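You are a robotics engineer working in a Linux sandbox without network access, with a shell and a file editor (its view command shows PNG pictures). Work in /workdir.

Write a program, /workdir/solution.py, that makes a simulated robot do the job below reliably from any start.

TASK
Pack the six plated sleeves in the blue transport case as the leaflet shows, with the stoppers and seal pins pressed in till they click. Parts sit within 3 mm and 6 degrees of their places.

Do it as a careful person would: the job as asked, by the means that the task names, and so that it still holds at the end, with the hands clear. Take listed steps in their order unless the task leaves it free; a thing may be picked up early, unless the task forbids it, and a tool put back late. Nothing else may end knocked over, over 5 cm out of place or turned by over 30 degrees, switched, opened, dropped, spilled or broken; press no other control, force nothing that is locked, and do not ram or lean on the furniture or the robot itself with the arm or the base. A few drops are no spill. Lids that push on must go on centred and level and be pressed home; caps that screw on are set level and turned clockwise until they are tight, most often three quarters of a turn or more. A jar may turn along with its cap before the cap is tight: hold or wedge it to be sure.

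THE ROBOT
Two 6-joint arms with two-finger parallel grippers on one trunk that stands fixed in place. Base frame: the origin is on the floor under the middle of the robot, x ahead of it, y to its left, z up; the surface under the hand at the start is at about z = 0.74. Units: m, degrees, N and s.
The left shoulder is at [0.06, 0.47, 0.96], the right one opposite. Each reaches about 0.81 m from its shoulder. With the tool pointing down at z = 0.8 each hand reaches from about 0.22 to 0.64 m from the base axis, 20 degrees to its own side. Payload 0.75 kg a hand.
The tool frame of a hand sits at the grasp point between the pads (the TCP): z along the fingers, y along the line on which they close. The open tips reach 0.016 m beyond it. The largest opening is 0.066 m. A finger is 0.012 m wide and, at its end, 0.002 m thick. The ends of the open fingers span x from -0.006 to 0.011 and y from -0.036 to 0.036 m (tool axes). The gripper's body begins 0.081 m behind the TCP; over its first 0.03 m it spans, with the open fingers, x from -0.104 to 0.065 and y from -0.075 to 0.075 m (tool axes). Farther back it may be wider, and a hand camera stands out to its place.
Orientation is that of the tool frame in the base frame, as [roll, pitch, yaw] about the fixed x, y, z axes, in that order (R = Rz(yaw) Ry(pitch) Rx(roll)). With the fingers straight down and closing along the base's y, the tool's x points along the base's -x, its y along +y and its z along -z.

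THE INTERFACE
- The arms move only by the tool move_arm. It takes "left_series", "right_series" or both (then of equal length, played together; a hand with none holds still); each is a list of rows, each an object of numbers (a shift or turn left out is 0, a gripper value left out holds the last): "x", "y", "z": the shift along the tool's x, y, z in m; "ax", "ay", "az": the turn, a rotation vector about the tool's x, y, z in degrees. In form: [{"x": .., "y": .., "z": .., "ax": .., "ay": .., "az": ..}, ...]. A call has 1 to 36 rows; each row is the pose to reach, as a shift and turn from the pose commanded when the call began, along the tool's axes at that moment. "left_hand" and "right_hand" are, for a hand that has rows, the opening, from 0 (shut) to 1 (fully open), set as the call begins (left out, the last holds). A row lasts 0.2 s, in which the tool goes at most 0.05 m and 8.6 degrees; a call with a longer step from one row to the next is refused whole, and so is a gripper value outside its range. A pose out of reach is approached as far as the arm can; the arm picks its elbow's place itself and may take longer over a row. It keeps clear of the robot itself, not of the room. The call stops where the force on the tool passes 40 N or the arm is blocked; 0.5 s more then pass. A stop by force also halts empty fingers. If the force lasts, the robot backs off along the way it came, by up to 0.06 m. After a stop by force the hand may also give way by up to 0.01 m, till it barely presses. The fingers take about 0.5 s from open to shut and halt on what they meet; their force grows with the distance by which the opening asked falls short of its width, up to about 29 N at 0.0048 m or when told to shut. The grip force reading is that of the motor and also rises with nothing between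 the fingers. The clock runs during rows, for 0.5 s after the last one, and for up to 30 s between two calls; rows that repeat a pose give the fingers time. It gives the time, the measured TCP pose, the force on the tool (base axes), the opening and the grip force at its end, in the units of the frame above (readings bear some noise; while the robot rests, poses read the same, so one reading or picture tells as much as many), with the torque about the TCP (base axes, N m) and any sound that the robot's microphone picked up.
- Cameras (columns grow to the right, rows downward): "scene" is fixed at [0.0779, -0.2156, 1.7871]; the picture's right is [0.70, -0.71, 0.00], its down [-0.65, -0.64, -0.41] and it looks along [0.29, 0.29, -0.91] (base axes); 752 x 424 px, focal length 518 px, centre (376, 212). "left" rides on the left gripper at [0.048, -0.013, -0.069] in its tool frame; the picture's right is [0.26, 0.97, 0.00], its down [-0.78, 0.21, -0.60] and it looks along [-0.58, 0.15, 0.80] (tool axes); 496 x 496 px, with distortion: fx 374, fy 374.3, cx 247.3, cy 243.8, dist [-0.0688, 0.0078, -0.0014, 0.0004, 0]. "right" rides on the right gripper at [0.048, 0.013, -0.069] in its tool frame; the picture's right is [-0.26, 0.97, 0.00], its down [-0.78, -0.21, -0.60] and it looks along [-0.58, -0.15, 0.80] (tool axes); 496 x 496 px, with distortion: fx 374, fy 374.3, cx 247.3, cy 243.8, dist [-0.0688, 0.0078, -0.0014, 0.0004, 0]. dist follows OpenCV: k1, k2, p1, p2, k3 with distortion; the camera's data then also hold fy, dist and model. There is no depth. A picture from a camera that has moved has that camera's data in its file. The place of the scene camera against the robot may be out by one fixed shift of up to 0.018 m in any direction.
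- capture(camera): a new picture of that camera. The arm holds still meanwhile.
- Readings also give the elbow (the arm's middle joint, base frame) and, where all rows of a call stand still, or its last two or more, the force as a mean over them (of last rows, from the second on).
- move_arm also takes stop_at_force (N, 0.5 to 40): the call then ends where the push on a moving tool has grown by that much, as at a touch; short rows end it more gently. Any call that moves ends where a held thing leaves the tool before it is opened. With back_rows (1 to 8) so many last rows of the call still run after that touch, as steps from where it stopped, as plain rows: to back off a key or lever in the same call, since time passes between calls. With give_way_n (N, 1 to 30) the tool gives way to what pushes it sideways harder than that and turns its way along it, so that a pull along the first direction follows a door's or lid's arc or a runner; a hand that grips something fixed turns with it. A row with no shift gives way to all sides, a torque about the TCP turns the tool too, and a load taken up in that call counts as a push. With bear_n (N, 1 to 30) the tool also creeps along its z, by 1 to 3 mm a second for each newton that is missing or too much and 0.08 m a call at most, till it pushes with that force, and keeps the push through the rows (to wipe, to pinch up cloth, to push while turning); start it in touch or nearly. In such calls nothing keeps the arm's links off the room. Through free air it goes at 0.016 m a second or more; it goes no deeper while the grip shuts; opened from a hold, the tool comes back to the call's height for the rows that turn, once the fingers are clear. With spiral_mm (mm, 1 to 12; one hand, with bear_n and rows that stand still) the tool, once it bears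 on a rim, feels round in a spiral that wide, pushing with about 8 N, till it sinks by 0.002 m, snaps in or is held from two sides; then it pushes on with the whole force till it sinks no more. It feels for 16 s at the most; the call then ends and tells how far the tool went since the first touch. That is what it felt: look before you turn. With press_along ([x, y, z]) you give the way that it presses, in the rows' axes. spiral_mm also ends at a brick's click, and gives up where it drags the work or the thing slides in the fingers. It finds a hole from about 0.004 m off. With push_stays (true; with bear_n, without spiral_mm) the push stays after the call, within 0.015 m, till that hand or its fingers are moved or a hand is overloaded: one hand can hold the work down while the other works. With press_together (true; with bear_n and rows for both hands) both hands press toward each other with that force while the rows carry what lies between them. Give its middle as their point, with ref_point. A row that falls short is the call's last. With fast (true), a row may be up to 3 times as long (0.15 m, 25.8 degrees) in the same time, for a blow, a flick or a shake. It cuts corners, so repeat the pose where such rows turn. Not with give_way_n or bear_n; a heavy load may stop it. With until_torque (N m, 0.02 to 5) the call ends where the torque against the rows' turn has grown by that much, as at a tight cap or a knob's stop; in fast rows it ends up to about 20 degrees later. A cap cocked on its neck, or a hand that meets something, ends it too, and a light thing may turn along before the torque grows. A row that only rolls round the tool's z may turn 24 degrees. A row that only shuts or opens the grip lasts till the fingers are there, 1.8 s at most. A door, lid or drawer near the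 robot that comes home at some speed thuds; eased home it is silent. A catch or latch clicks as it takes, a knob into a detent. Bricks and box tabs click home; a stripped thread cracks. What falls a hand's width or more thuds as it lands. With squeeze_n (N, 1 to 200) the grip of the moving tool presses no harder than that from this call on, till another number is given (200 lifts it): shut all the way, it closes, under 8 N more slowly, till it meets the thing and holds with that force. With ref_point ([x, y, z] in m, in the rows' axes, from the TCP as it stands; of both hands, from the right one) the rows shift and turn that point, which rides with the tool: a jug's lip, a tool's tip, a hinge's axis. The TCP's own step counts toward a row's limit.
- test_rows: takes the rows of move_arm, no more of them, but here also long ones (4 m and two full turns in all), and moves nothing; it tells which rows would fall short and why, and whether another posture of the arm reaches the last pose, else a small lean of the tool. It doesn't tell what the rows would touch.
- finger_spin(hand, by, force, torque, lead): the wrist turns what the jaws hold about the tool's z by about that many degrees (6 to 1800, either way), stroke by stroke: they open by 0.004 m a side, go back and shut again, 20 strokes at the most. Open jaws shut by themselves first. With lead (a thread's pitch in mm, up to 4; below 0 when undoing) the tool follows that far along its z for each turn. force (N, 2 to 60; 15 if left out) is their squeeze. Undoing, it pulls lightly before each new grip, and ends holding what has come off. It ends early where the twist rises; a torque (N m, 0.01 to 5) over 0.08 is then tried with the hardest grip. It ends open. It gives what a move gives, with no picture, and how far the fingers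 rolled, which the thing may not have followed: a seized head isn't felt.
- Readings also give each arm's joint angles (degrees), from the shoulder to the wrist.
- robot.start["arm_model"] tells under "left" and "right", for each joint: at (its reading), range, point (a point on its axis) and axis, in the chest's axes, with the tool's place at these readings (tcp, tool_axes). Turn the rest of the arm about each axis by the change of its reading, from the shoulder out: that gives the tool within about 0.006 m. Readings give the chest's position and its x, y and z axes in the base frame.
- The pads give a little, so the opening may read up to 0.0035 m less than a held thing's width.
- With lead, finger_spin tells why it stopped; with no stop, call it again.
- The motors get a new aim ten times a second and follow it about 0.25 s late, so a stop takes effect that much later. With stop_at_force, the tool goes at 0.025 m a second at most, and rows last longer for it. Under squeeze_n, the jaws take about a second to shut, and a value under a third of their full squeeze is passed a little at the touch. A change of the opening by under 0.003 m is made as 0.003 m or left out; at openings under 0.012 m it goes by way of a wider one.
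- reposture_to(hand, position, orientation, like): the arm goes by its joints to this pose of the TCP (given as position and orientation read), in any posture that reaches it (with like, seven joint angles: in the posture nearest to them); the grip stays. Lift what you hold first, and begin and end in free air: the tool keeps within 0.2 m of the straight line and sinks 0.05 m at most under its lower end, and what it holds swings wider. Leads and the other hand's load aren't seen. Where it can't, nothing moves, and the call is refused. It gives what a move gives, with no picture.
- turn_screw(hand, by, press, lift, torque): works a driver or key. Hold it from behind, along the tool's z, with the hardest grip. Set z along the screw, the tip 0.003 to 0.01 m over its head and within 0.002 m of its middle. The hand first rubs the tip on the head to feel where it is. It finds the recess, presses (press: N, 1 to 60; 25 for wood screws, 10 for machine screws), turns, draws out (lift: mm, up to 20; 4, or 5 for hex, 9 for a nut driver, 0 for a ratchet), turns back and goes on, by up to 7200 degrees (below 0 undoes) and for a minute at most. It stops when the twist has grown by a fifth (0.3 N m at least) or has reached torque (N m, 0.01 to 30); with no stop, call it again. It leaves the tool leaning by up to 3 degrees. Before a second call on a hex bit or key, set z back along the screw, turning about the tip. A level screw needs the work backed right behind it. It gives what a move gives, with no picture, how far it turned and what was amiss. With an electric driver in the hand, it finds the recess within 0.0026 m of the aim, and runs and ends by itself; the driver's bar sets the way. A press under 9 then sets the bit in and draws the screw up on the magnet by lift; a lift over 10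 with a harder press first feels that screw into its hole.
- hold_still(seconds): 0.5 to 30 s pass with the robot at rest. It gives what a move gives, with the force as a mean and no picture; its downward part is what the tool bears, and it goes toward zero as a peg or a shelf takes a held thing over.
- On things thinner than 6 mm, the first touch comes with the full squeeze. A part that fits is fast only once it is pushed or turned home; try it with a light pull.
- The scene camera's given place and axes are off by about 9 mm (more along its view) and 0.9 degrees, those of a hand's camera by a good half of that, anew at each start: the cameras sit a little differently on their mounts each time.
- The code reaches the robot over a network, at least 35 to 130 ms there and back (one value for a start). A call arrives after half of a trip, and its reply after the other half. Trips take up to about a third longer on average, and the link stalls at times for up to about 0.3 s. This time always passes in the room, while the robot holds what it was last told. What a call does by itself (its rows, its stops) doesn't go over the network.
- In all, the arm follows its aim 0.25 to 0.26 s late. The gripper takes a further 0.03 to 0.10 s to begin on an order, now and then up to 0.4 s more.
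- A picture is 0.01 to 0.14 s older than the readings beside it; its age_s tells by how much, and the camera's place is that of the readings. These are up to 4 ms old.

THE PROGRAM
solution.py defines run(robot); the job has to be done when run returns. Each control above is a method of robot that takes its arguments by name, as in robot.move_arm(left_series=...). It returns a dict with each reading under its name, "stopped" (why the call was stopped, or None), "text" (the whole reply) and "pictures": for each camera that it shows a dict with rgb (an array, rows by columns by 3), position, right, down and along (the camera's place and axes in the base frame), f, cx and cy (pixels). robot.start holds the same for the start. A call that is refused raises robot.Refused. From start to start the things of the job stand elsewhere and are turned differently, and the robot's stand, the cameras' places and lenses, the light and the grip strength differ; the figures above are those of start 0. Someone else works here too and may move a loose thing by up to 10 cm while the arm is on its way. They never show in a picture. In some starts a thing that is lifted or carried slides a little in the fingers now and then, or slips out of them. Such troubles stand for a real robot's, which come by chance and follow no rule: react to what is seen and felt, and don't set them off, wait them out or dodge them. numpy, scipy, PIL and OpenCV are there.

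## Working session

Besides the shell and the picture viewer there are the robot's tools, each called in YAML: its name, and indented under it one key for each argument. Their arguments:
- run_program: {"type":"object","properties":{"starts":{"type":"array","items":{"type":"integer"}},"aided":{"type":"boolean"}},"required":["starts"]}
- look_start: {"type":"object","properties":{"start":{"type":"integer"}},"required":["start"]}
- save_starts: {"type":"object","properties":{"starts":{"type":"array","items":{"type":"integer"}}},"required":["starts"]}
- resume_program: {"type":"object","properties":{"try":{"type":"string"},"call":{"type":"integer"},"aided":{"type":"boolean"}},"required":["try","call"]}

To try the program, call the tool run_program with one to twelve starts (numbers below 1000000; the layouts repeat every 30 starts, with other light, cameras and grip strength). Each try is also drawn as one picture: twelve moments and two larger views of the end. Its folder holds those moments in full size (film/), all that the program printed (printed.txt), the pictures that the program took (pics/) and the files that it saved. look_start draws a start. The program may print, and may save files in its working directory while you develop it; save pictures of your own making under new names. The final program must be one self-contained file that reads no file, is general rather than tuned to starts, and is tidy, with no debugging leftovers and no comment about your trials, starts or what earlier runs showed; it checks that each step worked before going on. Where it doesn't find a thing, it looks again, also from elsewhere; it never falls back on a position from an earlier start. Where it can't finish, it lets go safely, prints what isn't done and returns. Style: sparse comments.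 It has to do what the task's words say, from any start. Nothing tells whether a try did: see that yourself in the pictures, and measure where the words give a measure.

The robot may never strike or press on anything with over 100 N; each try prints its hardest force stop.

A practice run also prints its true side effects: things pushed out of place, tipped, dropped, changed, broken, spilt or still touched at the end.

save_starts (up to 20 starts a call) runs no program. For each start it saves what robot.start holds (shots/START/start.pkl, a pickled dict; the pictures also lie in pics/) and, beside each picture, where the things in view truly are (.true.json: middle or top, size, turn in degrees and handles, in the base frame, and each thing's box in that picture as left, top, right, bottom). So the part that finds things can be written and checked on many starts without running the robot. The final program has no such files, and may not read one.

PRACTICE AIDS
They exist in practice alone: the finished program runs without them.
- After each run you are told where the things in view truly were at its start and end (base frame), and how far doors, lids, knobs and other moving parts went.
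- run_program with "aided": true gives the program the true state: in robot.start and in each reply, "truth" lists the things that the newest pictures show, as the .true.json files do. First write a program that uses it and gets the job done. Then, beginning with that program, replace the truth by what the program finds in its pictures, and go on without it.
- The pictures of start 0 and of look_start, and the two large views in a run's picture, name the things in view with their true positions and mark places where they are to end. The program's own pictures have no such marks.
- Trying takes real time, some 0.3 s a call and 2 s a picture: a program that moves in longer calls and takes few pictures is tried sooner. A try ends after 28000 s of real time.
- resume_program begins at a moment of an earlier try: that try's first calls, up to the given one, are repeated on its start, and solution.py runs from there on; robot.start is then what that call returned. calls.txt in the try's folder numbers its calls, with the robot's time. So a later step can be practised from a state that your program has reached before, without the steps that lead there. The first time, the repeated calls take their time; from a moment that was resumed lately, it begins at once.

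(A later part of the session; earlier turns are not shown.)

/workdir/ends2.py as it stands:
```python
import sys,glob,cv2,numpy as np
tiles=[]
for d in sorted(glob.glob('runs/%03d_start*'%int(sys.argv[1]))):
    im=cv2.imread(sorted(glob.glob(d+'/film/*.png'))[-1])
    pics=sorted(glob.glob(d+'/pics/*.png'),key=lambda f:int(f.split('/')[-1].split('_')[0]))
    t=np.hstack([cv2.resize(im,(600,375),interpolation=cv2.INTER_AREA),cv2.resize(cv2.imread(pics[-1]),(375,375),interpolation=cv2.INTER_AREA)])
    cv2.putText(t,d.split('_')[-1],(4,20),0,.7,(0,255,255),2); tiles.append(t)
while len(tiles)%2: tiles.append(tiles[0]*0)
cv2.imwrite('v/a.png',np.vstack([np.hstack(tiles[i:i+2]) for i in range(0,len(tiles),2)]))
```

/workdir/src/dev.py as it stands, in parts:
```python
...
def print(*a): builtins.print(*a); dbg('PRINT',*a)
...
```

View /workdir/v/a.png

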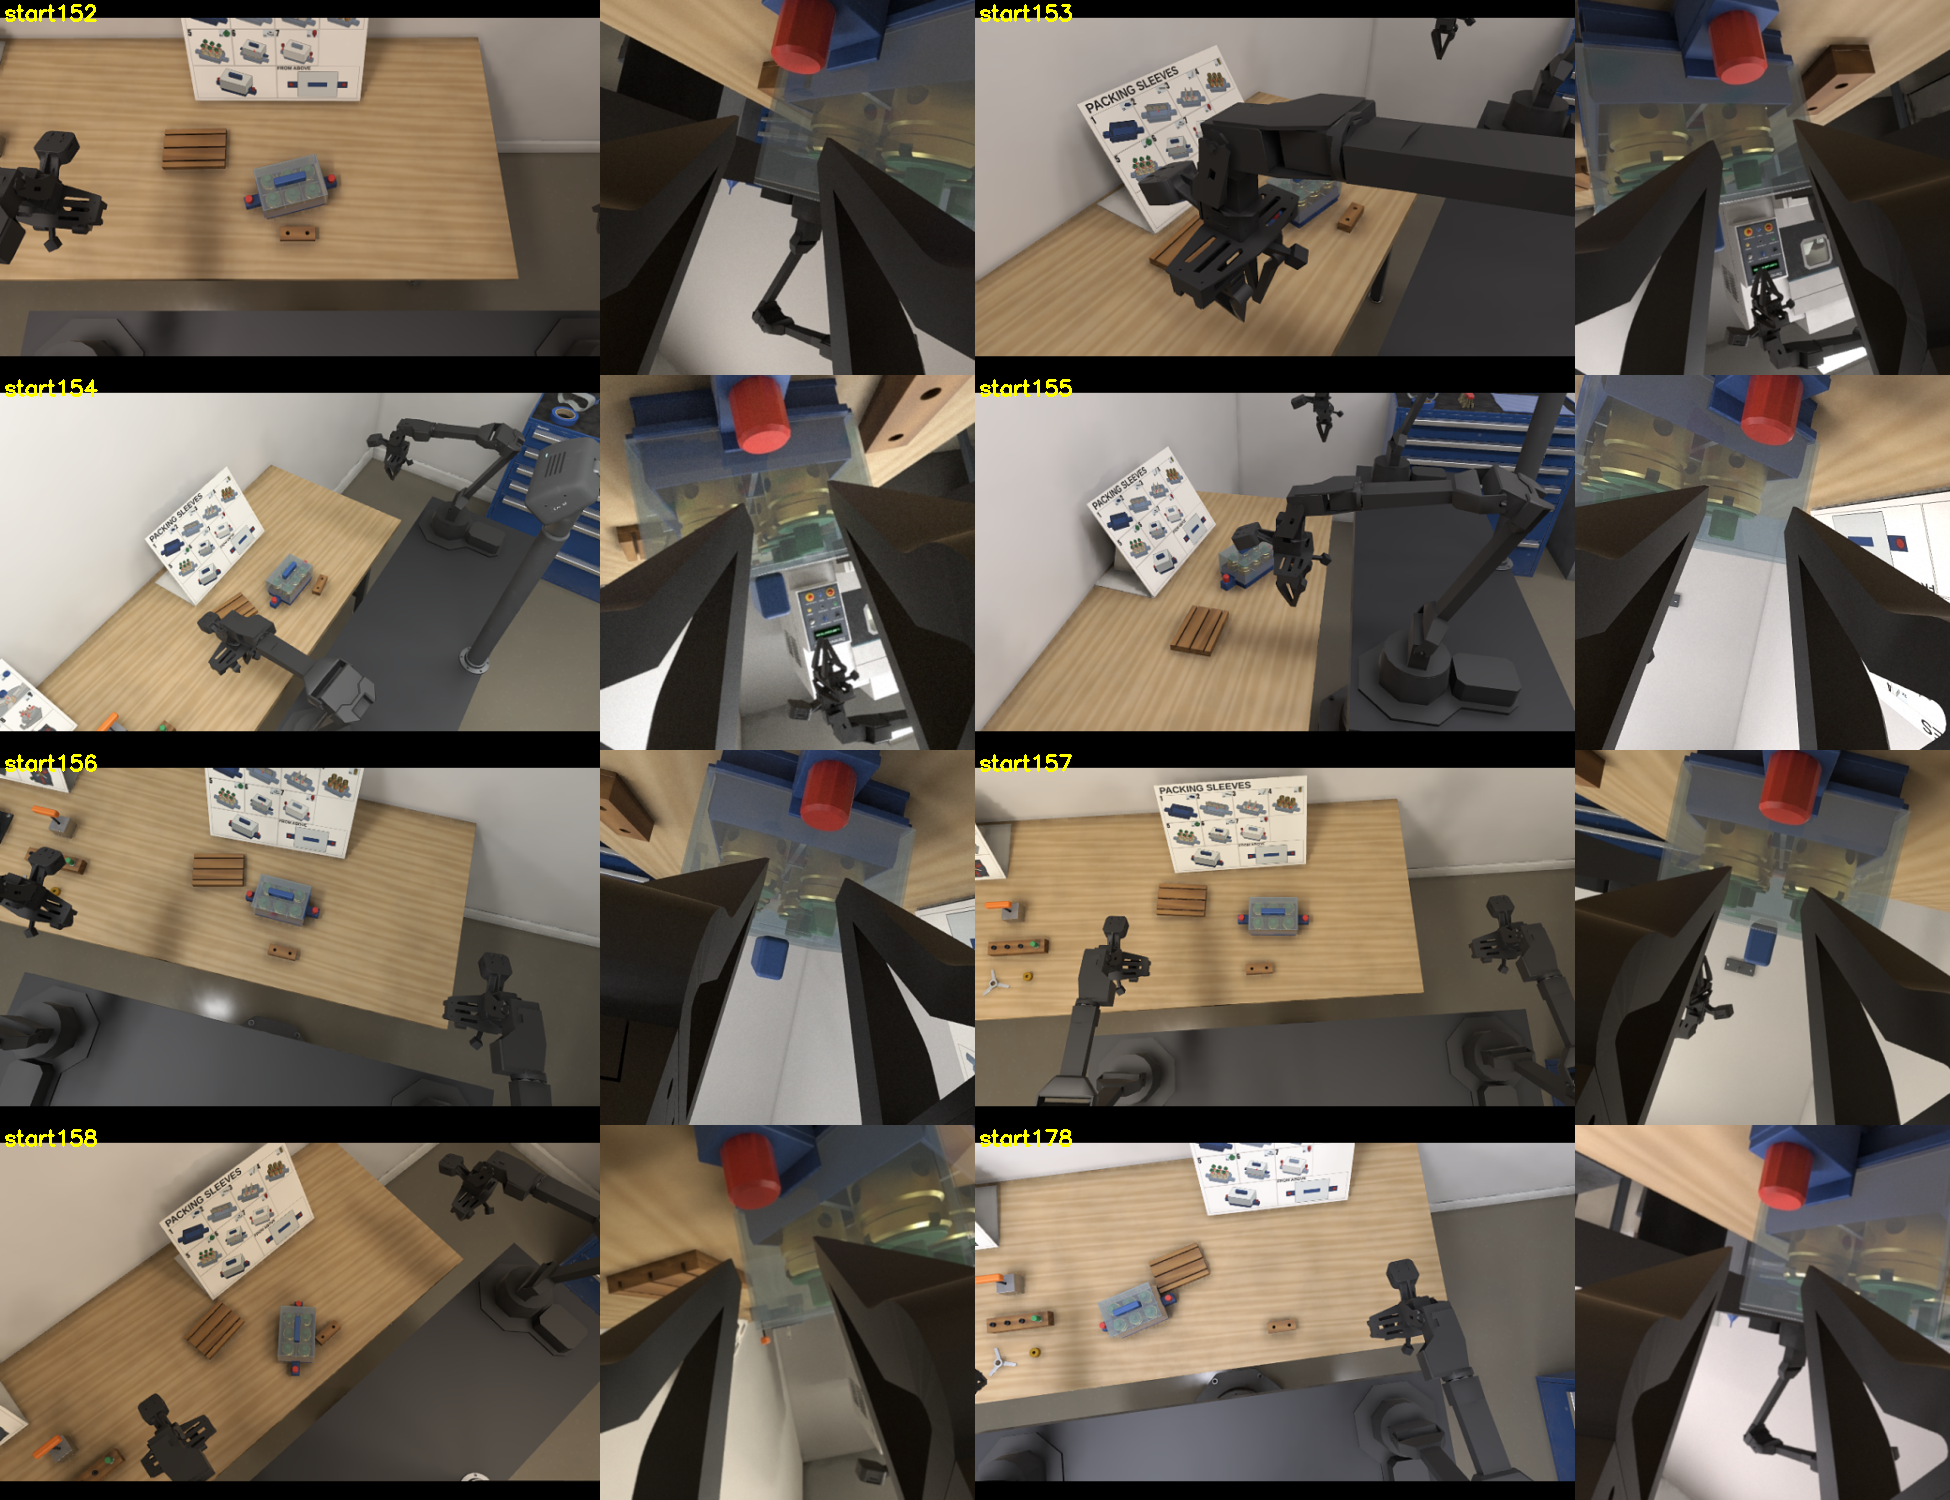

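run_program:
  starts: [159,160,161,164,165,167,168,169]

```text
start 159: the program ran to its end; ended at 1559 s after 801 calls; force stops 0; side effects: none; picture: runs/055_start159/film.png
truly, at the start (base frame, m): transport case middle [0.461, 0.087, 0.76], turned -92.0 degrees; long divider middle [0.624, 0.329, 0.765], turned -90.0 degrees; short divider middle [0.554, 0.329, 0.765], turned -90.0 degrees; short divider middle [0.589, 0.329, 0.765], turned -90.0 degrees; plated sleeve middle [0.633, 0.199, 0.769], turned -69.0 degrees; plated sleeve middle [0.323, 0.464, 0.769], turned -126.0 degrees; plated sleeve middle [0.411, 0.459, 0.769], turned 162.0 degrees; plated sleeve middle [0.308, 0.347, 0.769], turned -58.0 degrees; plated sleeve middle [0.329, 0.275, 0.769], turned -99.0 degrees; plated sleeve middle [0.386, 0.387, 0.769], turned 157.0 degrees; clear hood middle [0.692, -0.255, 0.784], turned -47.0 degrees; green stopper middle [0.414, 0.297, 0.753], turned 4.0 degrees; green stopper middle [0.627, 0.088, 0.753], turned 93.0 degrees; green stopper middle [0.333, 0.167, 0.753], turned 30.0 degrees; green stopper middle [0.568, 0.134, 0.753], turned 12.0 degrees; green stopper middle [0.29, -0.072, 0.753], turned -18.0 degrees
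truly, at the end (base frame, m): transport case middle [0.464, 0.084, 0.76], turned -92.0 degrees; long divider middle [0.464, 0.084, 0.761], turned -92.0 degrees; short divider middle [0.465, 0.106, 0.761], turned -2.0 degrees; short divider middle [0.464, 0.061, 0.761], turned -2.0 degrees; plated sleeve middle [0.485, 0.037, 0.773], turned -67.0 degrees; plated sleeve middle [0.486, 0.083, 0.773], turned -113.0 degrees; plated sleeve middle [0.444, 0.13, 0.773], turned 126.0 degrees; plated sleeve middle [0.44, 0.039, 0.773], turned -40.0 degrees; plated sleeve middle [0.441, 0.086, 0.773], turned -113.0 degrees; plated sleeve middle [0.488, 0.128, 0.773], turned 138.0 degrees; clear hood middle [0.465, 0.084, 0.804], turned 88.0 degrees; green stopper middle [0.441, 0.086, 0.805], turned -15.0 degrees; green stopper middle [0.486, 0.083, 0.805], turned 58.0 degrees; green stopper middle [0.444, 0.13, 0.805], turned 39.0 degrees; green stopper middle [0.44, 0.039, 0.805], turned 13.0 degrees; green stopper middle [0.488, 0.128, 0.805], turned 35.0 degrees
The case is packed and sealed.

start 160: the program ran to its end; ended at 1966 s after 977 calls; force stops 0; side effects: none; picture: runs/055_start160/film.png
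truly, at the start (base frame, m): transport case middle [0.556, 0.083, 0.76], turned -90.0 degrees; long divider middle [0.691, 0.306, 0.765], turned -96.0 degrees; short divider middle [0.621, 0.313, 0.765], turned -96.0 degrees; short divider middle [0.656, 0.309, 0.765], turned -96.0 degrees; plated sleeve middle [0.344, 0.147, 0.769], turned -167.0 degrees; plated sleeve middle [0.402, -0.027, 0.769], turned 71.0 degrees; plated sleeve middle [0.479, 0.297, 0.769], turned -104.0 degrees; plated sleeve middle [0.464, 0.168, 0.769], turned 105.0 degrees; plated sleeve middle [0.54, 0.521, 0.769], turned 11.0 degrees; plated sleeve middle [0.528, 0.357, 0.769], turned -99.0 degrees; clear hood middle [0.675, -0.123, 0.784], turned 90.0 degrees; green stopper middle [0.47, -0.115, 0.753], turned 167.0 degrees; green stopper middle [0.416, -0.085, 0.753], turned 1.0 degrees; green stopper middle [0.563, -0.132, 0.753], turned 91.0 degrees; green stopper middle [0.486, -0.24, 0.753], turned 150.0 degrees; green stopper middle [0.379, -0.151, 0.753], turned -76.0 degrees
truly, at the end (base frame, m): transport case middle [0.559, 0.081, 0.76], turned -90.0 degrees; long divider middle [0.559, 0.081, 0.761], turned -90.0 degrees; short divider middle [0.56, 0.103, 0.761], turned 0.0 degrees; short divider middle [0.559, 0.058, 0.761], turned 0.0 degrees; plated sleeve middle [0.582, 0.082, 0.773], turned 165.0 degrees; plated sleeve middle [0.581, 0.126, 0.773], turned 106.0 degrees; plated sleeve middle [0.537, 0.036, 0.773], turned -178.0 degrees; plated sleeve middle [0.537, 0.125, 0.773], turned 103.0 degrees; plated sleeve middle [0.537, 0.082, 0.773], turned -65.0 degrees; plated sleeve middle [0.583, 0.037, 0.773], turned 145.0 degrees; clear hood middle [0.56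, 0.08, 0.804], turned -90.0 degrees; green stopper middle [0.583, 0.037, 0.805], turned 177.0 degrees; green stopper middle [0.537, 0.082, 0.805], turned 14.0 degrees; green stopper middle [0.537, 0.036, 0.805], turned 70.0 degrees; green stopper middle [0.537, 0.125, 0.805], turned -162.0 degrees; green stopper middle [0.582, 0.082, 0.805], turned -33.0 degrees
Recovering: lost sight of the sleeve.
Recovering: the seal pin sits askew in the hand.
The case is packed and sealed.

start 161: the program ran to its end; ended at 1625 s after 843 calls; force stops 0; side effects: none; picture: runs/055_start161/film.png
truly, at the start (base frame, m): transport case middle [0.458, -0.016, 0.76], turned -95.0 degrees; long divider middle [0.606, 0.255, 0.765], turned -98.0 degrees; short divider middle [0.537, 0.266, 0.765], turned -98.0 degrees; short divider middle [0.572, 0.261, 0.765], turned -98.0 degrees; plated sleeve middle [0.456, 0.325, 0.769], turned -43.0 degrees; plated sleeve middle [0.36, 0.095, 0.769], turned 162.0 degrees; plated sleeve middle [0.726, 0.264, 0.769], turned 46.0 degrees; plated sleeve middle [0.422, 0.232, 0.769], turned -102.0 degrees; plated sleeve middle [0.462, 0.138, 0.769], turned 171.0 degrees; plated sleeve middle [0.297, 0.071, 0.769], turned -151.0 degrees; clear hood middle [0.601, -0.315, 0.784], turned -91.0 degrees; green stopper middle [0.604, 0.002, 0.753], turned 172.0 degrees; green stopper middle [0.505, -0.328, 0.753], turned 19.0 degrees; green stopper middle [0.348, -0.16, 0.753], turned -74.0 degrees; green stopper middle [0.41, -0.211, 0.753], turned -58.0 degrees; green stopper middle [0.579, 0.127, 0.753], turned -41.0 degrees
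truly, at the end (base frame, m): transport case middle [0.461, -0.019, 0.76], turned -94.0 degrees; long divider middle [0.461, -0.019, 0.761], turned -94.0 degrees; short divider middle [0.463, 0.003, 0.761], turned -5.0 degrees; short divider middle [0.46, -0.042, 0.761], turned -5.0 degrees; plated sleeve middle [0.488, 0.023, 0.773], turned -113.0 degrees; plated sleeve middle [0.484, -0.021, 0.773], turned 156.0 degrees; plated sleeve middle [0.481, -0.065, 0.773], turned -5.0 degrees; plated sleeve middle [0.438, -0.018, 0.773], turned -162.0 degrees; plated sleeve middle [0.442, 0.028, 0.773], turned 168.0 degrees; plated sleeve middle [0.436, -0.062, 0.773], turned -168.0 degrees; clear hood middle [0.462, -0.019, 0.804], turned -95.0 degrees; green stopper middle [0.484, -0.021, 0.805], turned -135.0 degrees; green stopper middle [0.436, -0.062, 0.805], turned 54.0 degrees; green stopper middle [0.438, -0.018, 0.805], turned -110.0 degrees; green stopper middle [0.481, -0.065, 0.805], turned -83.0 degrees; green stopper middle [0.442, 0.028, 0.805], turned -56.0 degrees
The case is packed and sealed.

start 164: the program ran to its end; ended at 1829 s after 934 calls; force stops 0; side effects: none; picture: runs/055_start164/film.png
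truly, at the start (base frame, m): transport case middle [0.538, 0.028, 0.76], turned 22.0 degrees; long divider middle [0.603, 0.249, 0.765], turned -94.0 degrees; short divider middle [0.534, 0.254, 0.765], turned -94.0 degrees; short divider middle [0.568, 0.251, 0.765], turned -94.0 degrees; plated sleeve middle [0.319, 0.418, 0.769], turned -117.0 degrees; plated sleeve middle [0.378, 0.261, 0.769], turned 54.0 degrees; plated sleeve middle [0.289, 0.233, 0.769], turned -121.0 degrees; plated sleeve middle [0.413, 0.375, 0.769], turned 112.0 degrees; plated sleeve middle [0.294, 0.337, 0.769], turned 87.0 degrees; plated sleeve middle [0.603, 0.411, 0.769], turned -16.0 degrees; clear hood middle [0.555, -0.289, 0.784], turned 85.0 degrees; green stopper middle [0.5, -0.118, 0.753], turned -39.0 degrees; green stopper middle [0.569, -0.129, 0.753], turned 153.0 degrees; green stopper middle [0.376, -0.372, 0.753], turned 26.0 degrees; green stopper middle [0.355, -0.308, 0.753], turned 131.0 degrees; green stopper middle [0.376, -0.061, 0.753], turned 128.0 degrees
truly, at the end (base frame, m): transport case middle [0.418, 0.097, 0.76], turned -60.0 degrees; long divider middle [0.418, 0.098, 0.761], turned -60.0 degrees; short divider middle [0.407, 0.117, 0.761], turned 30.0 degrees; short divider middle [0.43, 0.078, 0.761], turned 30.0 degrees; plated sleeve middle [0.414, 0.147, 0.773], turned -111.0 degrees; plated sleeve middle [0.461, 0.07, 0.773], turned 86.0 degrees; plated sleeve middle [0.399, 0.087, 0.773], turned -112.0 degrees; plated sleeve middle [0.437, 0.109, 0.773], turned 116.0 degrees; plated sleeve middle [0.376, 0.125, 0.773], turned 72.0 degrees; plated sleeve middle [0.422, 0.048, 0.773], turned -58.0 degrees; clear hood middle [0.419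, 0.097, 0.804], turned -60.0 degrees; green stopper middle [0.422, 0.048, 0.805], turned -14.0 degrees; green stopper middle [0.399, 0.087, 0.805], turned -150.0 degrees; green stopper middle [0.414, 0.147, 0.805], turned -50.0 degrees; green stopper middle [0.437, 0.109, 0.805], turned 41.0 degrees; green stopper middle [0.461, 0.07, 0.805], turned 145.0 degrees
Recovering: lost sight of the sleeve.
Recovering: lost sight of the sleeve.
The case is packed and sealed.

start 165: the program ran to its end; ended at 1793 s after 887 calls; force stops 0; side effects: none; picture: runs/055_start165/film.png
truly, at the start (base frame, m): transport case middle [0.527, 0.06, 0.76], turned 155.0 degrees; long divider middle [0.535, 0.319, 0.765], turned -87.0 degrees; short divider middle [0.465, 0.316, 0.765], turned -87.0 degrees; short divider middle [0.5, 0.318, 0.765], turned -87.0 degrees; plated sleeve middle [0.284, 0.177, 0.769], turned 70.0 degrees; plated sleeve middle [0.307, -0.078, 0.769], turned 46.0 degrees; plated sleeve middle [0.38, 0.234, 0.769], turned 173.0 degrees; plated sleeve middle [0.3, 0.431, 0.769], turned 166.0 degrees; plated sleeve middle [0.351, 0.116, 0.769], turned 100.0 degrees; plated sleeve middle [0.375, 0.37, 0.769], turned 176.0 degrees; clear hood middle [0.556, -0.307, 0.784], turned 18.0 degrees; green stopper middle [0.366, -0.323, 0.753], turned -59.0 degrees; green stopper middle [0.378, -0.173, 0.753], turned -136.0 degrees; green stopper middle [0.485, -0.108, 0.753], turned -89.0 degrees; green stopper middle [0.48, -0.189, 0.753], turned -44.0 degrees; green stopper middle [0.372, -0.08, 0.753], turned 123.0 degrees
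truly, at the end (base frame, m): transport case middle [0.44, 0.098, 0.76], turned 106.0 degrees; long divider middle [0.441, 0.098, 0.761], turned -75.0 degrees; short divider middle [0.435, 0.12, 0.761], turned 16.0 degrees; short divider middle [0.446, 0.077, 0.761], turned 15.0 degrees; plated sleeve middle [0.406, 0.136, 0.773], turned 78.0 degrees; plated sleeve middle [0.475, 0.061, 0.773], turned 102.0 degrees; plated sleeve middle [0.45, 0.149, 0.773], turned -178.0 degrees; plated sleeve middle [0.462, 0.104, 0.773], turned 114.0 degrees; plated sleeve middle [0.432, 0.048, 0.773], turned 100.0 degrees; plated sleeve middle [0.418, 0.093, 0.773], turned 150.0 degrees; clear hood middle [0.441, 0.098, 0.804], turned 106.0 degrees; green stopper middle [0.45, 0.149, 0.805], turned 29.0 degrees; green stopper middle [0.406, 0.136, 0.805], turned 125.0 degrees; green stopper middle [0.432, 0.048, 0.805], turned -45.0 degrees; green stopper middle [0.475, 0.061, 0.805], turned 142.0 degrees; green stopper middle [0.462, 0.104, 0.805], turned -82.0 degrees
Recovering: lost sight of the sleeve.
The case is packed and sealed.

start 167: the program ran to its end; ended at 1643 s after 856 calls; force stops 0; side effects: none; picture: runs/055_start167/film.png
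truly, at the start (base frame, m): transport case middle [0.564, -0.037, 0.76], turned -51.0 degrees; long divider middle [0.588, 0.221, 0.765], turned -64.0 degrees; short divider middle [0.525, 0.191, 0.765], turned -64.0 degrees; short divider middle [0.556, 0.206, 0.765], turned -64.0 degrees; plated sleeve middle [0.305, 0.372, 0.769], turned -103.0 degrees; plated sleeve middle [0.464, 0.336, 0.769], turned -50.0 degrees; plated sleeve middle [0.411, 0.143, 0.769], turned 80.0 degrees; plated sleeve middle [0.317, 0.184, 0.769], turned 33.0 degrees; plated sleeve middle [0.402, 0.205, 0.769], turned 114.0 degrees; plated sleeve middle [0.384, 0.298, 0.769], turned 112.0 degrees; clear hood middle [0.602, -0.331, 0.784], turned 171.0 degrees; green stopper middle [0.511, -0.197, 0.753], turned -152.0 degrees; green stopper middle [0.419, -0.06, 0.753], turned 98.0 degrees; green stopper middle [0.429, -0.278, 0.753], turned -1.0 degrees; green stopper middle [0.287, 0.012, 0.753], turned 86.0 degrees; green stopper middle [0.403, -0.383, 0.753], turned -135.0 degrees
truly, at the end (base frame, m): transport case middle [0.459, 0.041, 0.76], turned -88.0 degrees; long divider middle [0.459, 0.041, 0.761], turned -88.0 degrees; short divider middle [0.458, 0.064, 0.761], turned 2.0 degrees; short divider middle [0.459, 0.019, 0.761], turned 2.0 degrees; plated sleeve middle [0.483, -0.003, 0.773], turned 15.0 degrees; plated sleeve middle [0.438, -0.005, 0.773], turned -118.0 degrees; plated sleeve middle [0.48, 0.085, 0.773], turned 97.0 degrees; plated sleeve middle [0.434, 0.085, 0.773], turned 40.0 degrees; plated sleeve middle [0.436, 0.04, 0.773], turned 97.0 degrees; plated sleeve middle [0.482, 0.04, 0.773], turned 60.0 degrees; clear hood middle [0.459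, 0.041, 0.804], turned -89.0 degrees; green stopper middle [0.438, -0.005, 0.805], turned -146.0 degrees; green stopper middle [0.483, -0.003, 0.805], turned 80.0 degrees; green stopper middle [0.436, 0.04, 0.805], turned -47.0 degrees; green stopper middle [0.48, 0.085, 0.805], turned -43.0 degrees; green stopper middle [0.434, 0.085, 0.805], turned 143.0 degrees
Recovering: the sleeve slipped from the hand.
The case is packed and sealed.

start 168: the program ran to its end; ended at 2469 s after 1081 calls; force stops 0; side effects: none; picture: runs/055_start168/film.png
truly, at the start (base frame, m): transport case middle [0.471, 0.046, 0.76], turned -89.0 degrees; long divider middle [0.616, 0.322, 0.765], turned -82.0 degrees; short divider middle [0.546, 0.312, 0.765], turned -82.0 degrees; short divider middle [0.581, 0.317, 0.765], turned -82.0 degrees; plated sleeve middle [0.372, 0.159, 0.769], turned 162.0 degrees; plated sleeve middle [0.475, 0.268, 0.769], turned -104.0 degrees; plated sleeve middle [0.361, 0.235, 0.769], turned 40.0 degrees; plated sleeve middle [0.77, 0.259, 0.769], turned 4.0 degrees; plated sleeve middle [0.353, 0.299, 0.769], turned 170.0 degrees; plated sleeve middle [0.478, 0.204, 0.769], turned 22.0 degrees; clear hood middle [0.586, -0.257, 0.784], turned -84.0 degrees; green stopper middle [0.408, -0.231, 0.753], turned -92.0 degrees; green stopper middle [0.624, 0.092, 0.753], turned -90.0 degrees; green stopper middle [0.32, -0.098, 0.753], turned 103.0 degrees; green stopper middle [0.414, -0.176, 0.753], turned 172.0 degrees; green stopper middle [0.298, 0.075, 0.753], turned 160.0 degrees
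truly, at the end (base frame, m): transport case middle [0.475, 0.042, 0.76], turned -88.0 degrees; long divider middle [0.475, 0.042, 0.761], turned -88.0 degrees; short divider middle [0.475, 0.065, 0.761], turned 2.0 degrees; plated sleeve middle [0.452, 0.085, 0.773], turned 160.0 degrees; plated sleeve middle [0.498, 0.043, 0.773], turned 151.0 degrees; plated sleeve middle [0.496, 0.089, 0.773], turned 52.0 degrees; plated sleeve middle [0.499, -0.002, 0.773], turned 17.0 degrees; plated sleeve middle [0.455, -0.003, 0.773], turned -160.0 degrees; plated sleeve middle [0.453, 0.041, 0.773], turned 3.0 degrees; clear hood middle [0.476, 0.043, 0.804], turned -88.0 degrees; green stopper middle [0.499, -0.002, 0.805], turned 21.0 degrees; green stopper middle [0.496, 0.089, 0.805], turned -128.0 degrees; green stopper middle [0.453, 0.041, 0.805], turned 128.0 degrees; green stopper middle [0.455, -0.003, 0.805], turned -139.0 degrees; green stopper middle [0.452, 0.085, 0.805], turned 137.0 degrees; green stopper middle [0.498, 0.043, 0.805], turned -83.0 degrees
Recovering: the sleeve slipped from the hand.
Recovering: lost sight of the seal pin.
Recovering: there is no way to pack the seal pin.
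Recovering: there is no way to pack the seal pin.
Recovering: there is no way to pack the seal pin.
Recovering: there is no way to pack the seal pin.
Recovering: there is no way to pack the seal pin.
Recovering: there is no way to pack the seal pin.
Recovering: there is no way to pack the seal pin.
Recovering: there is no way to pack the seal pin.
Recovering: there is no way to pack the seal pin.
Recovering: there is no way to pack the seal pin.
Recovering: there is no way to pack the seal pin.
Giving up: there is no way to pack the seal pin.
Not done: 1 x seal pin.

start 169: the program ran to its end; ended at 1776 s after 914 calls; force stops 0; side effects: none; picture: runs/055_start169/film.png
truly, at the start (base frame, m): transport case middle [0.503, -0.025, 0.76], turned -93.0 degrees; long divider middle [0.614, 0.238, 0.765], turned -94.0 degrees; short divider middle [0.544, 0.243, 0.765], turned -94.0 degrees; short divider middle [0.579, 0.241, 0.765], turned -94.0 degrees; plated sleeve middle [0.357, 0.223, 0.769], turned -28.0 degrees; plated sleeve middle [0.465, 0.142, 0.769], turned -158.0 degrees; plated sleeve middle [0.373, 0.14, 0.769], turned 51.0 degrees; plated sleeve middle [0.456, 0.222, 0.769], turned 95.0 degrees; plated sleeve middle [0.598, 0.093, 0.769], turned -83.0 degrees; plated sleeve middle [0.689, 0.263, 0.769], turned 129.0 degrees; clear hood middle [0.48, -0.298, 0.784], turned 68.0 degrees; green stopper middle [0.599, -0.105, 0.753], turned -22.0 degrees; green stopper middle [0.357, -0.115, 0.753], turned 46.0 degrees; green stopper middle [0.351, -0.172, 0.753], turned 11.0 degrees; green stopper middle [0.406, 0.054, 0.753], turned 70.0 degrees; green stopper middle [0.618, -0.006, 0.753], turned -43.0 degrees
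truly, at the end (base frame, m): transport case middle [0.467, 0.02, 0.76], turned -120.0 degrees; long divider middle [0.467, 0.019, 0.761], turned -120.0 degrees; short divider middle [0.479, 0.039, 0.761], turned -30.0 degrees; short divider middle [0.456, 0.0, 0.761], turned -30.0 degrees; plated sleeve middle [0.465, -0.032, 0.773], turned 81.0 degrees; plated sleeve middle [0.472, 0.069, 0.773], turned -164.0 degrees; plated sleeve middle [0.447, 0.029, 0.773], turned 35.0 degrees; plated sleeve middle [0.426, -0.009, 0.773], turned 94.0 degrees; plated sleeve middle [0.487, 0.008, 0.773], turned -101.0 degrees; plated sleeve middle [0.509, 0.047, 0.773], turned 86.0 degrees; clear hood middle [0.467, 0.02, 0.804], turned 60.0 degrees; green stopper middle [0.447, 0.029, 0.805], turned -7.0 degrees; green stopper middle [0.426, -0.009, 0.805], turned 26.0 degrees; green stopper middle [0.465, -0.032, 0.805], turned -25.0 degrees; green stopper middle [0.472, 0.069, 0.805], turned 75.0 degrees; green stopper middle [0.509, 0.047, 0.805], turned -64.0 degrees
The case is packed and sealed.
```

```bash
cd /workdir; python3 ends2.py 55; cp v/a.png v/b.png; python3 - <<'E'
import glob,cv2,numpy as np
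pics=sorted(glob.glob('runs/055_start168/pics/*.png'),key=lambda f:int(f.split('/')[-1].split('_')[0]))
print([p.split('/')[-1][:-4] for p in pics[-60:]])
sel=pics[-52:-28]
T=[]
for p in sel:
    t=cv2.resize(cv2.imread(p),(320,320),interpolation=cv2.INTER_AREA); cv2.putText(t,p.split('/')[-1][:-4],(4,18),0,.6,(0,255,255),2); T.append(t)
cv2.imwrite('v/a.png',np.vstack([np.hstack(T[i:i+6]) for i in range(0,24,6)]))
E
```

```text
['878_left', '884_right', '886_right', '888_right', '891_right', '900_right', '902_right', '931_right', '935_left', '937_left', '944_left', '948_left', '951_left', '954_right', '956_right', '965_right', '967_right', '973_right', '977_right', '979_right', '987_right', '990_right', '994_right', '1008_right', '1012_left', '1015_left', '1018_left', '1024_left', '1027_left', '1030_left', '1035_left', '1038_left', '1041_left', '1046_left', '1049_left', '1053_left', '1058_left', '1061_left', '1064_left', '1069_left', '1072_left', '1075_left', '1080_left', '1084_left', '1087_left', '1092_left', '1095_left', '1098_left', '1103_left', '1106_left', '1109_left', '1115_left', '1118_left', '1121_left', '1126_left', '1129_left', '1132_left', '1137_left', '1140_left', '1143_left']
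```

View /workdir/v/b.png

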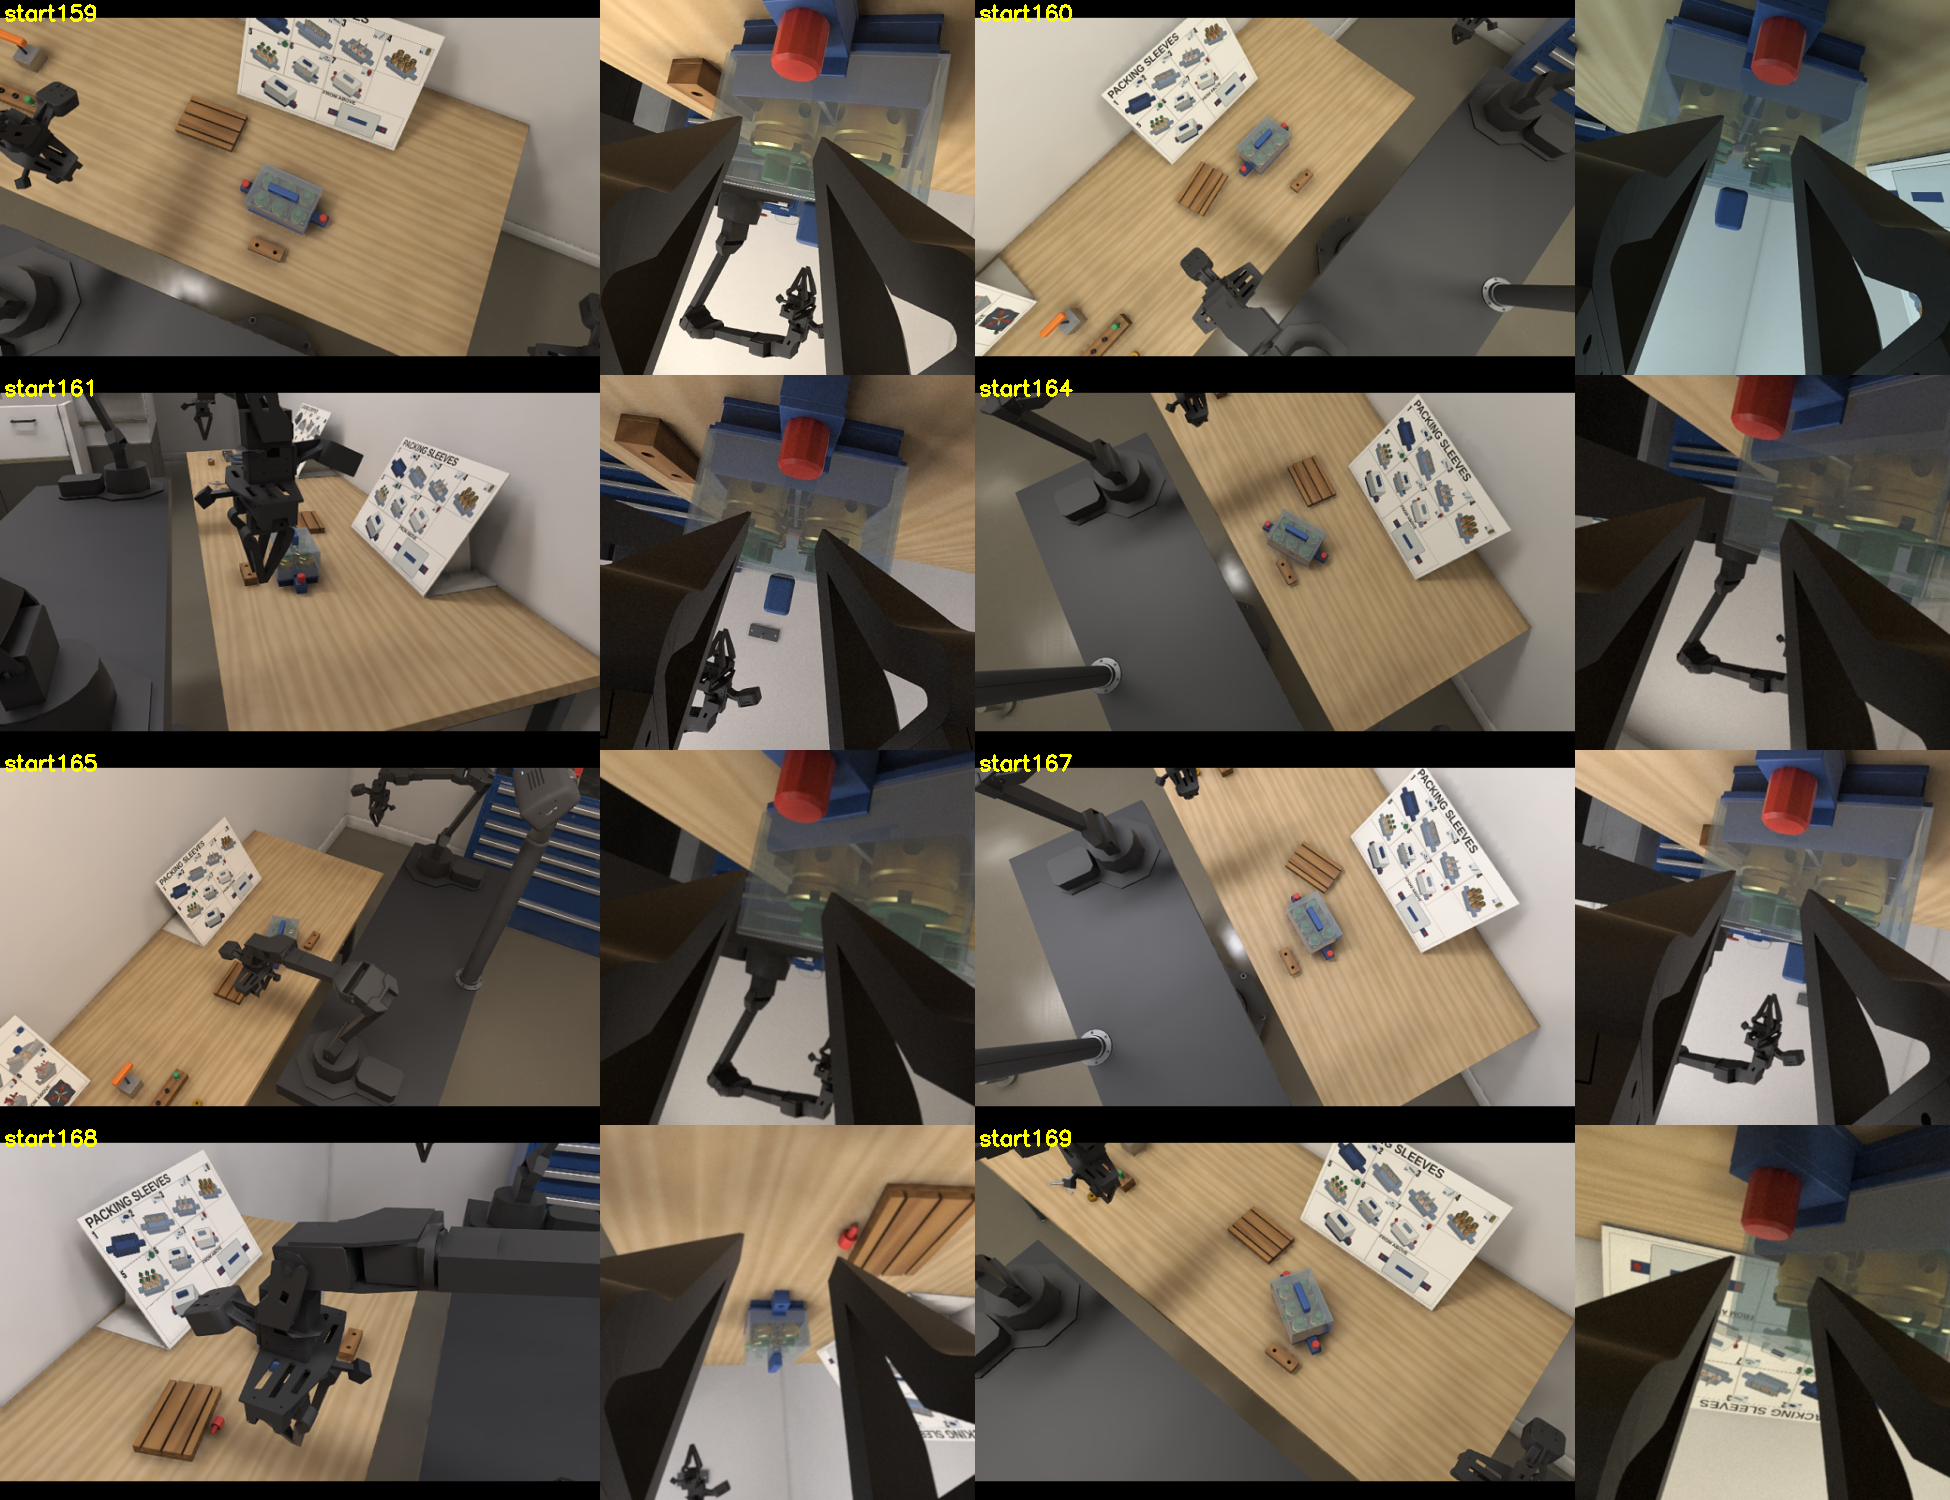

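View /workdir/v/a.png

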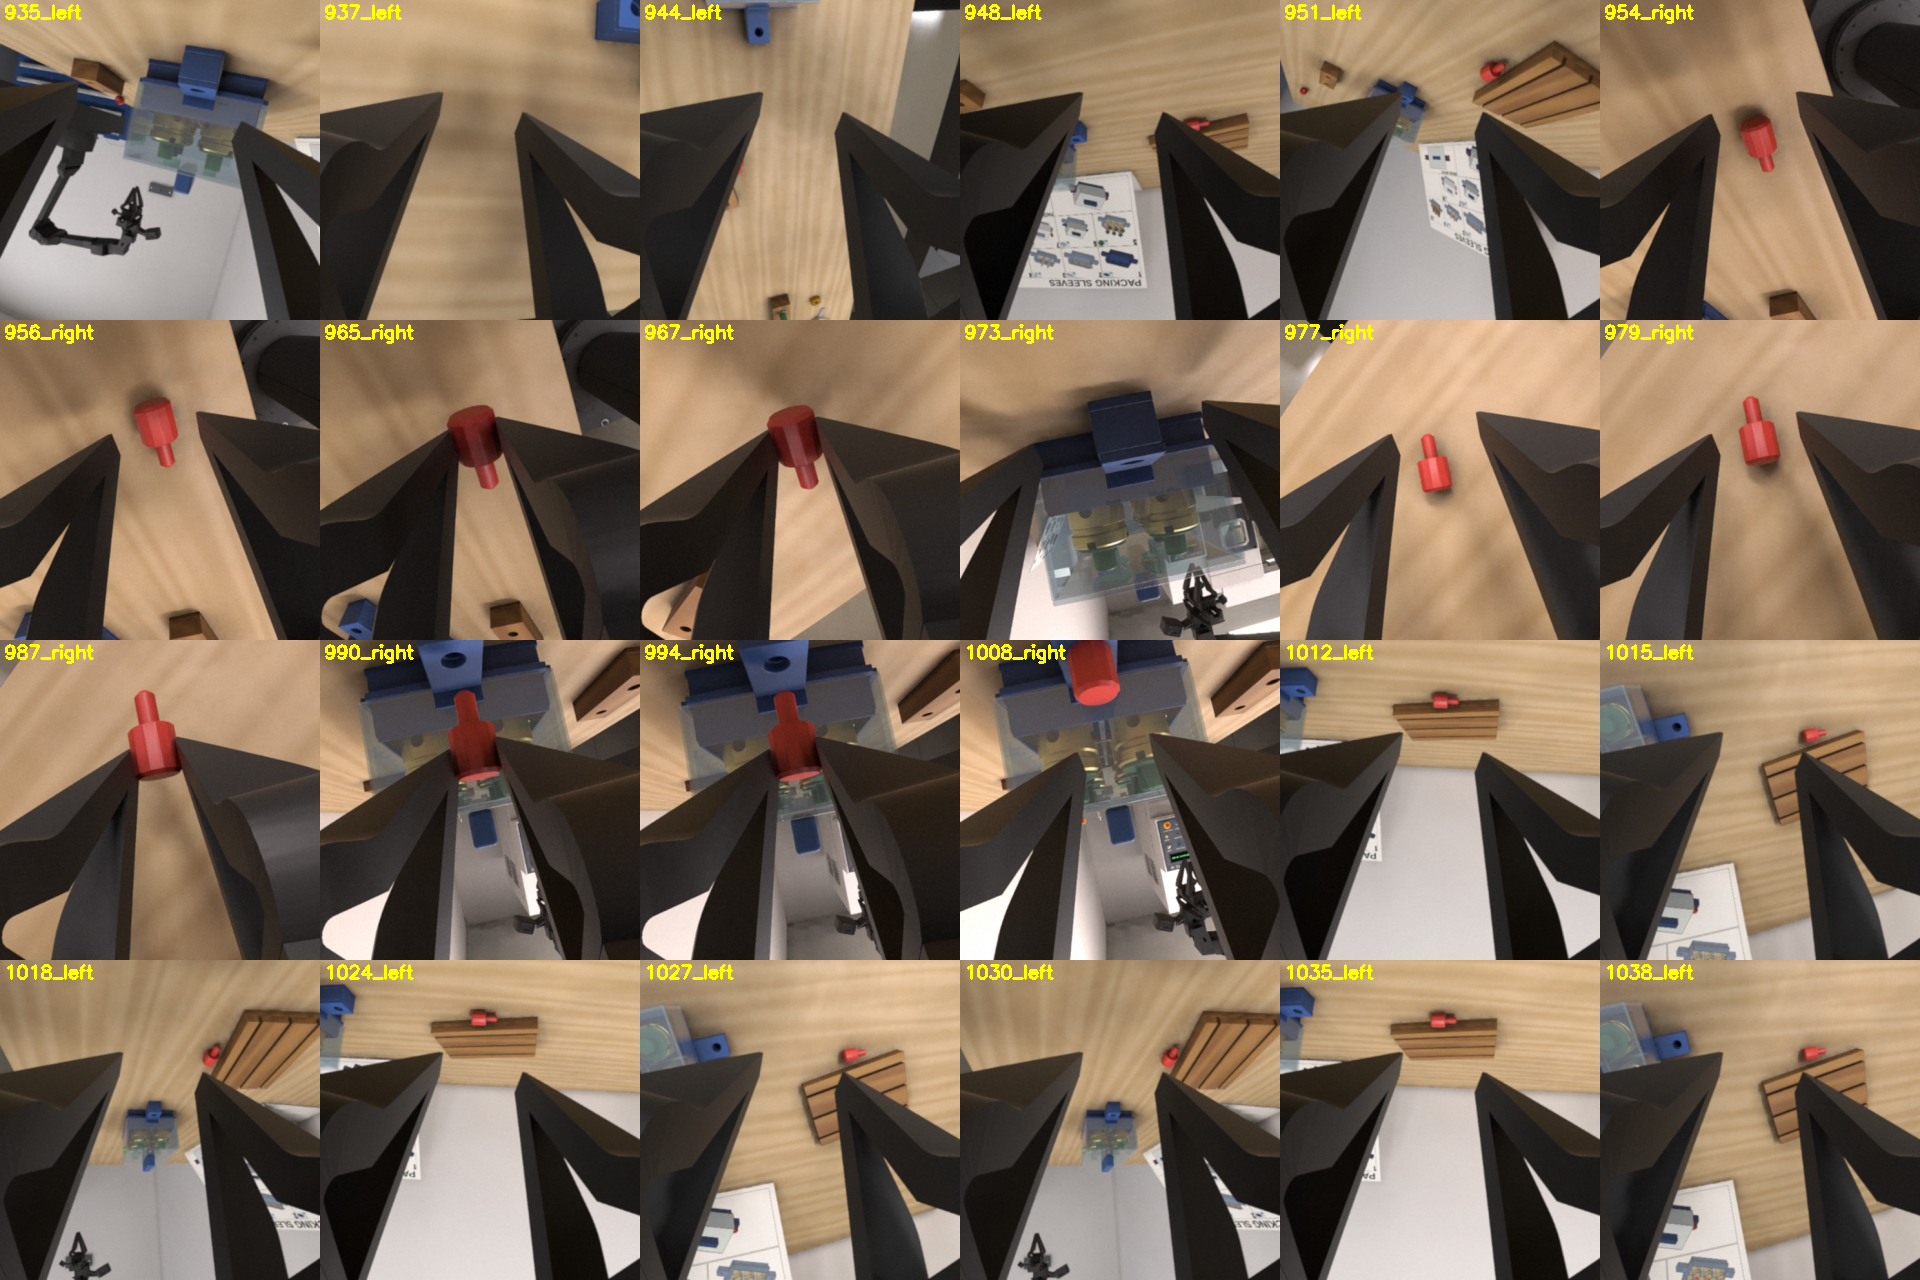

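save_starts:
  starts: [168]

```text
shots/168: start.pkl, pics/000_scene.true.json, pics/000_right.true.json, pics/000_left.true.json
```

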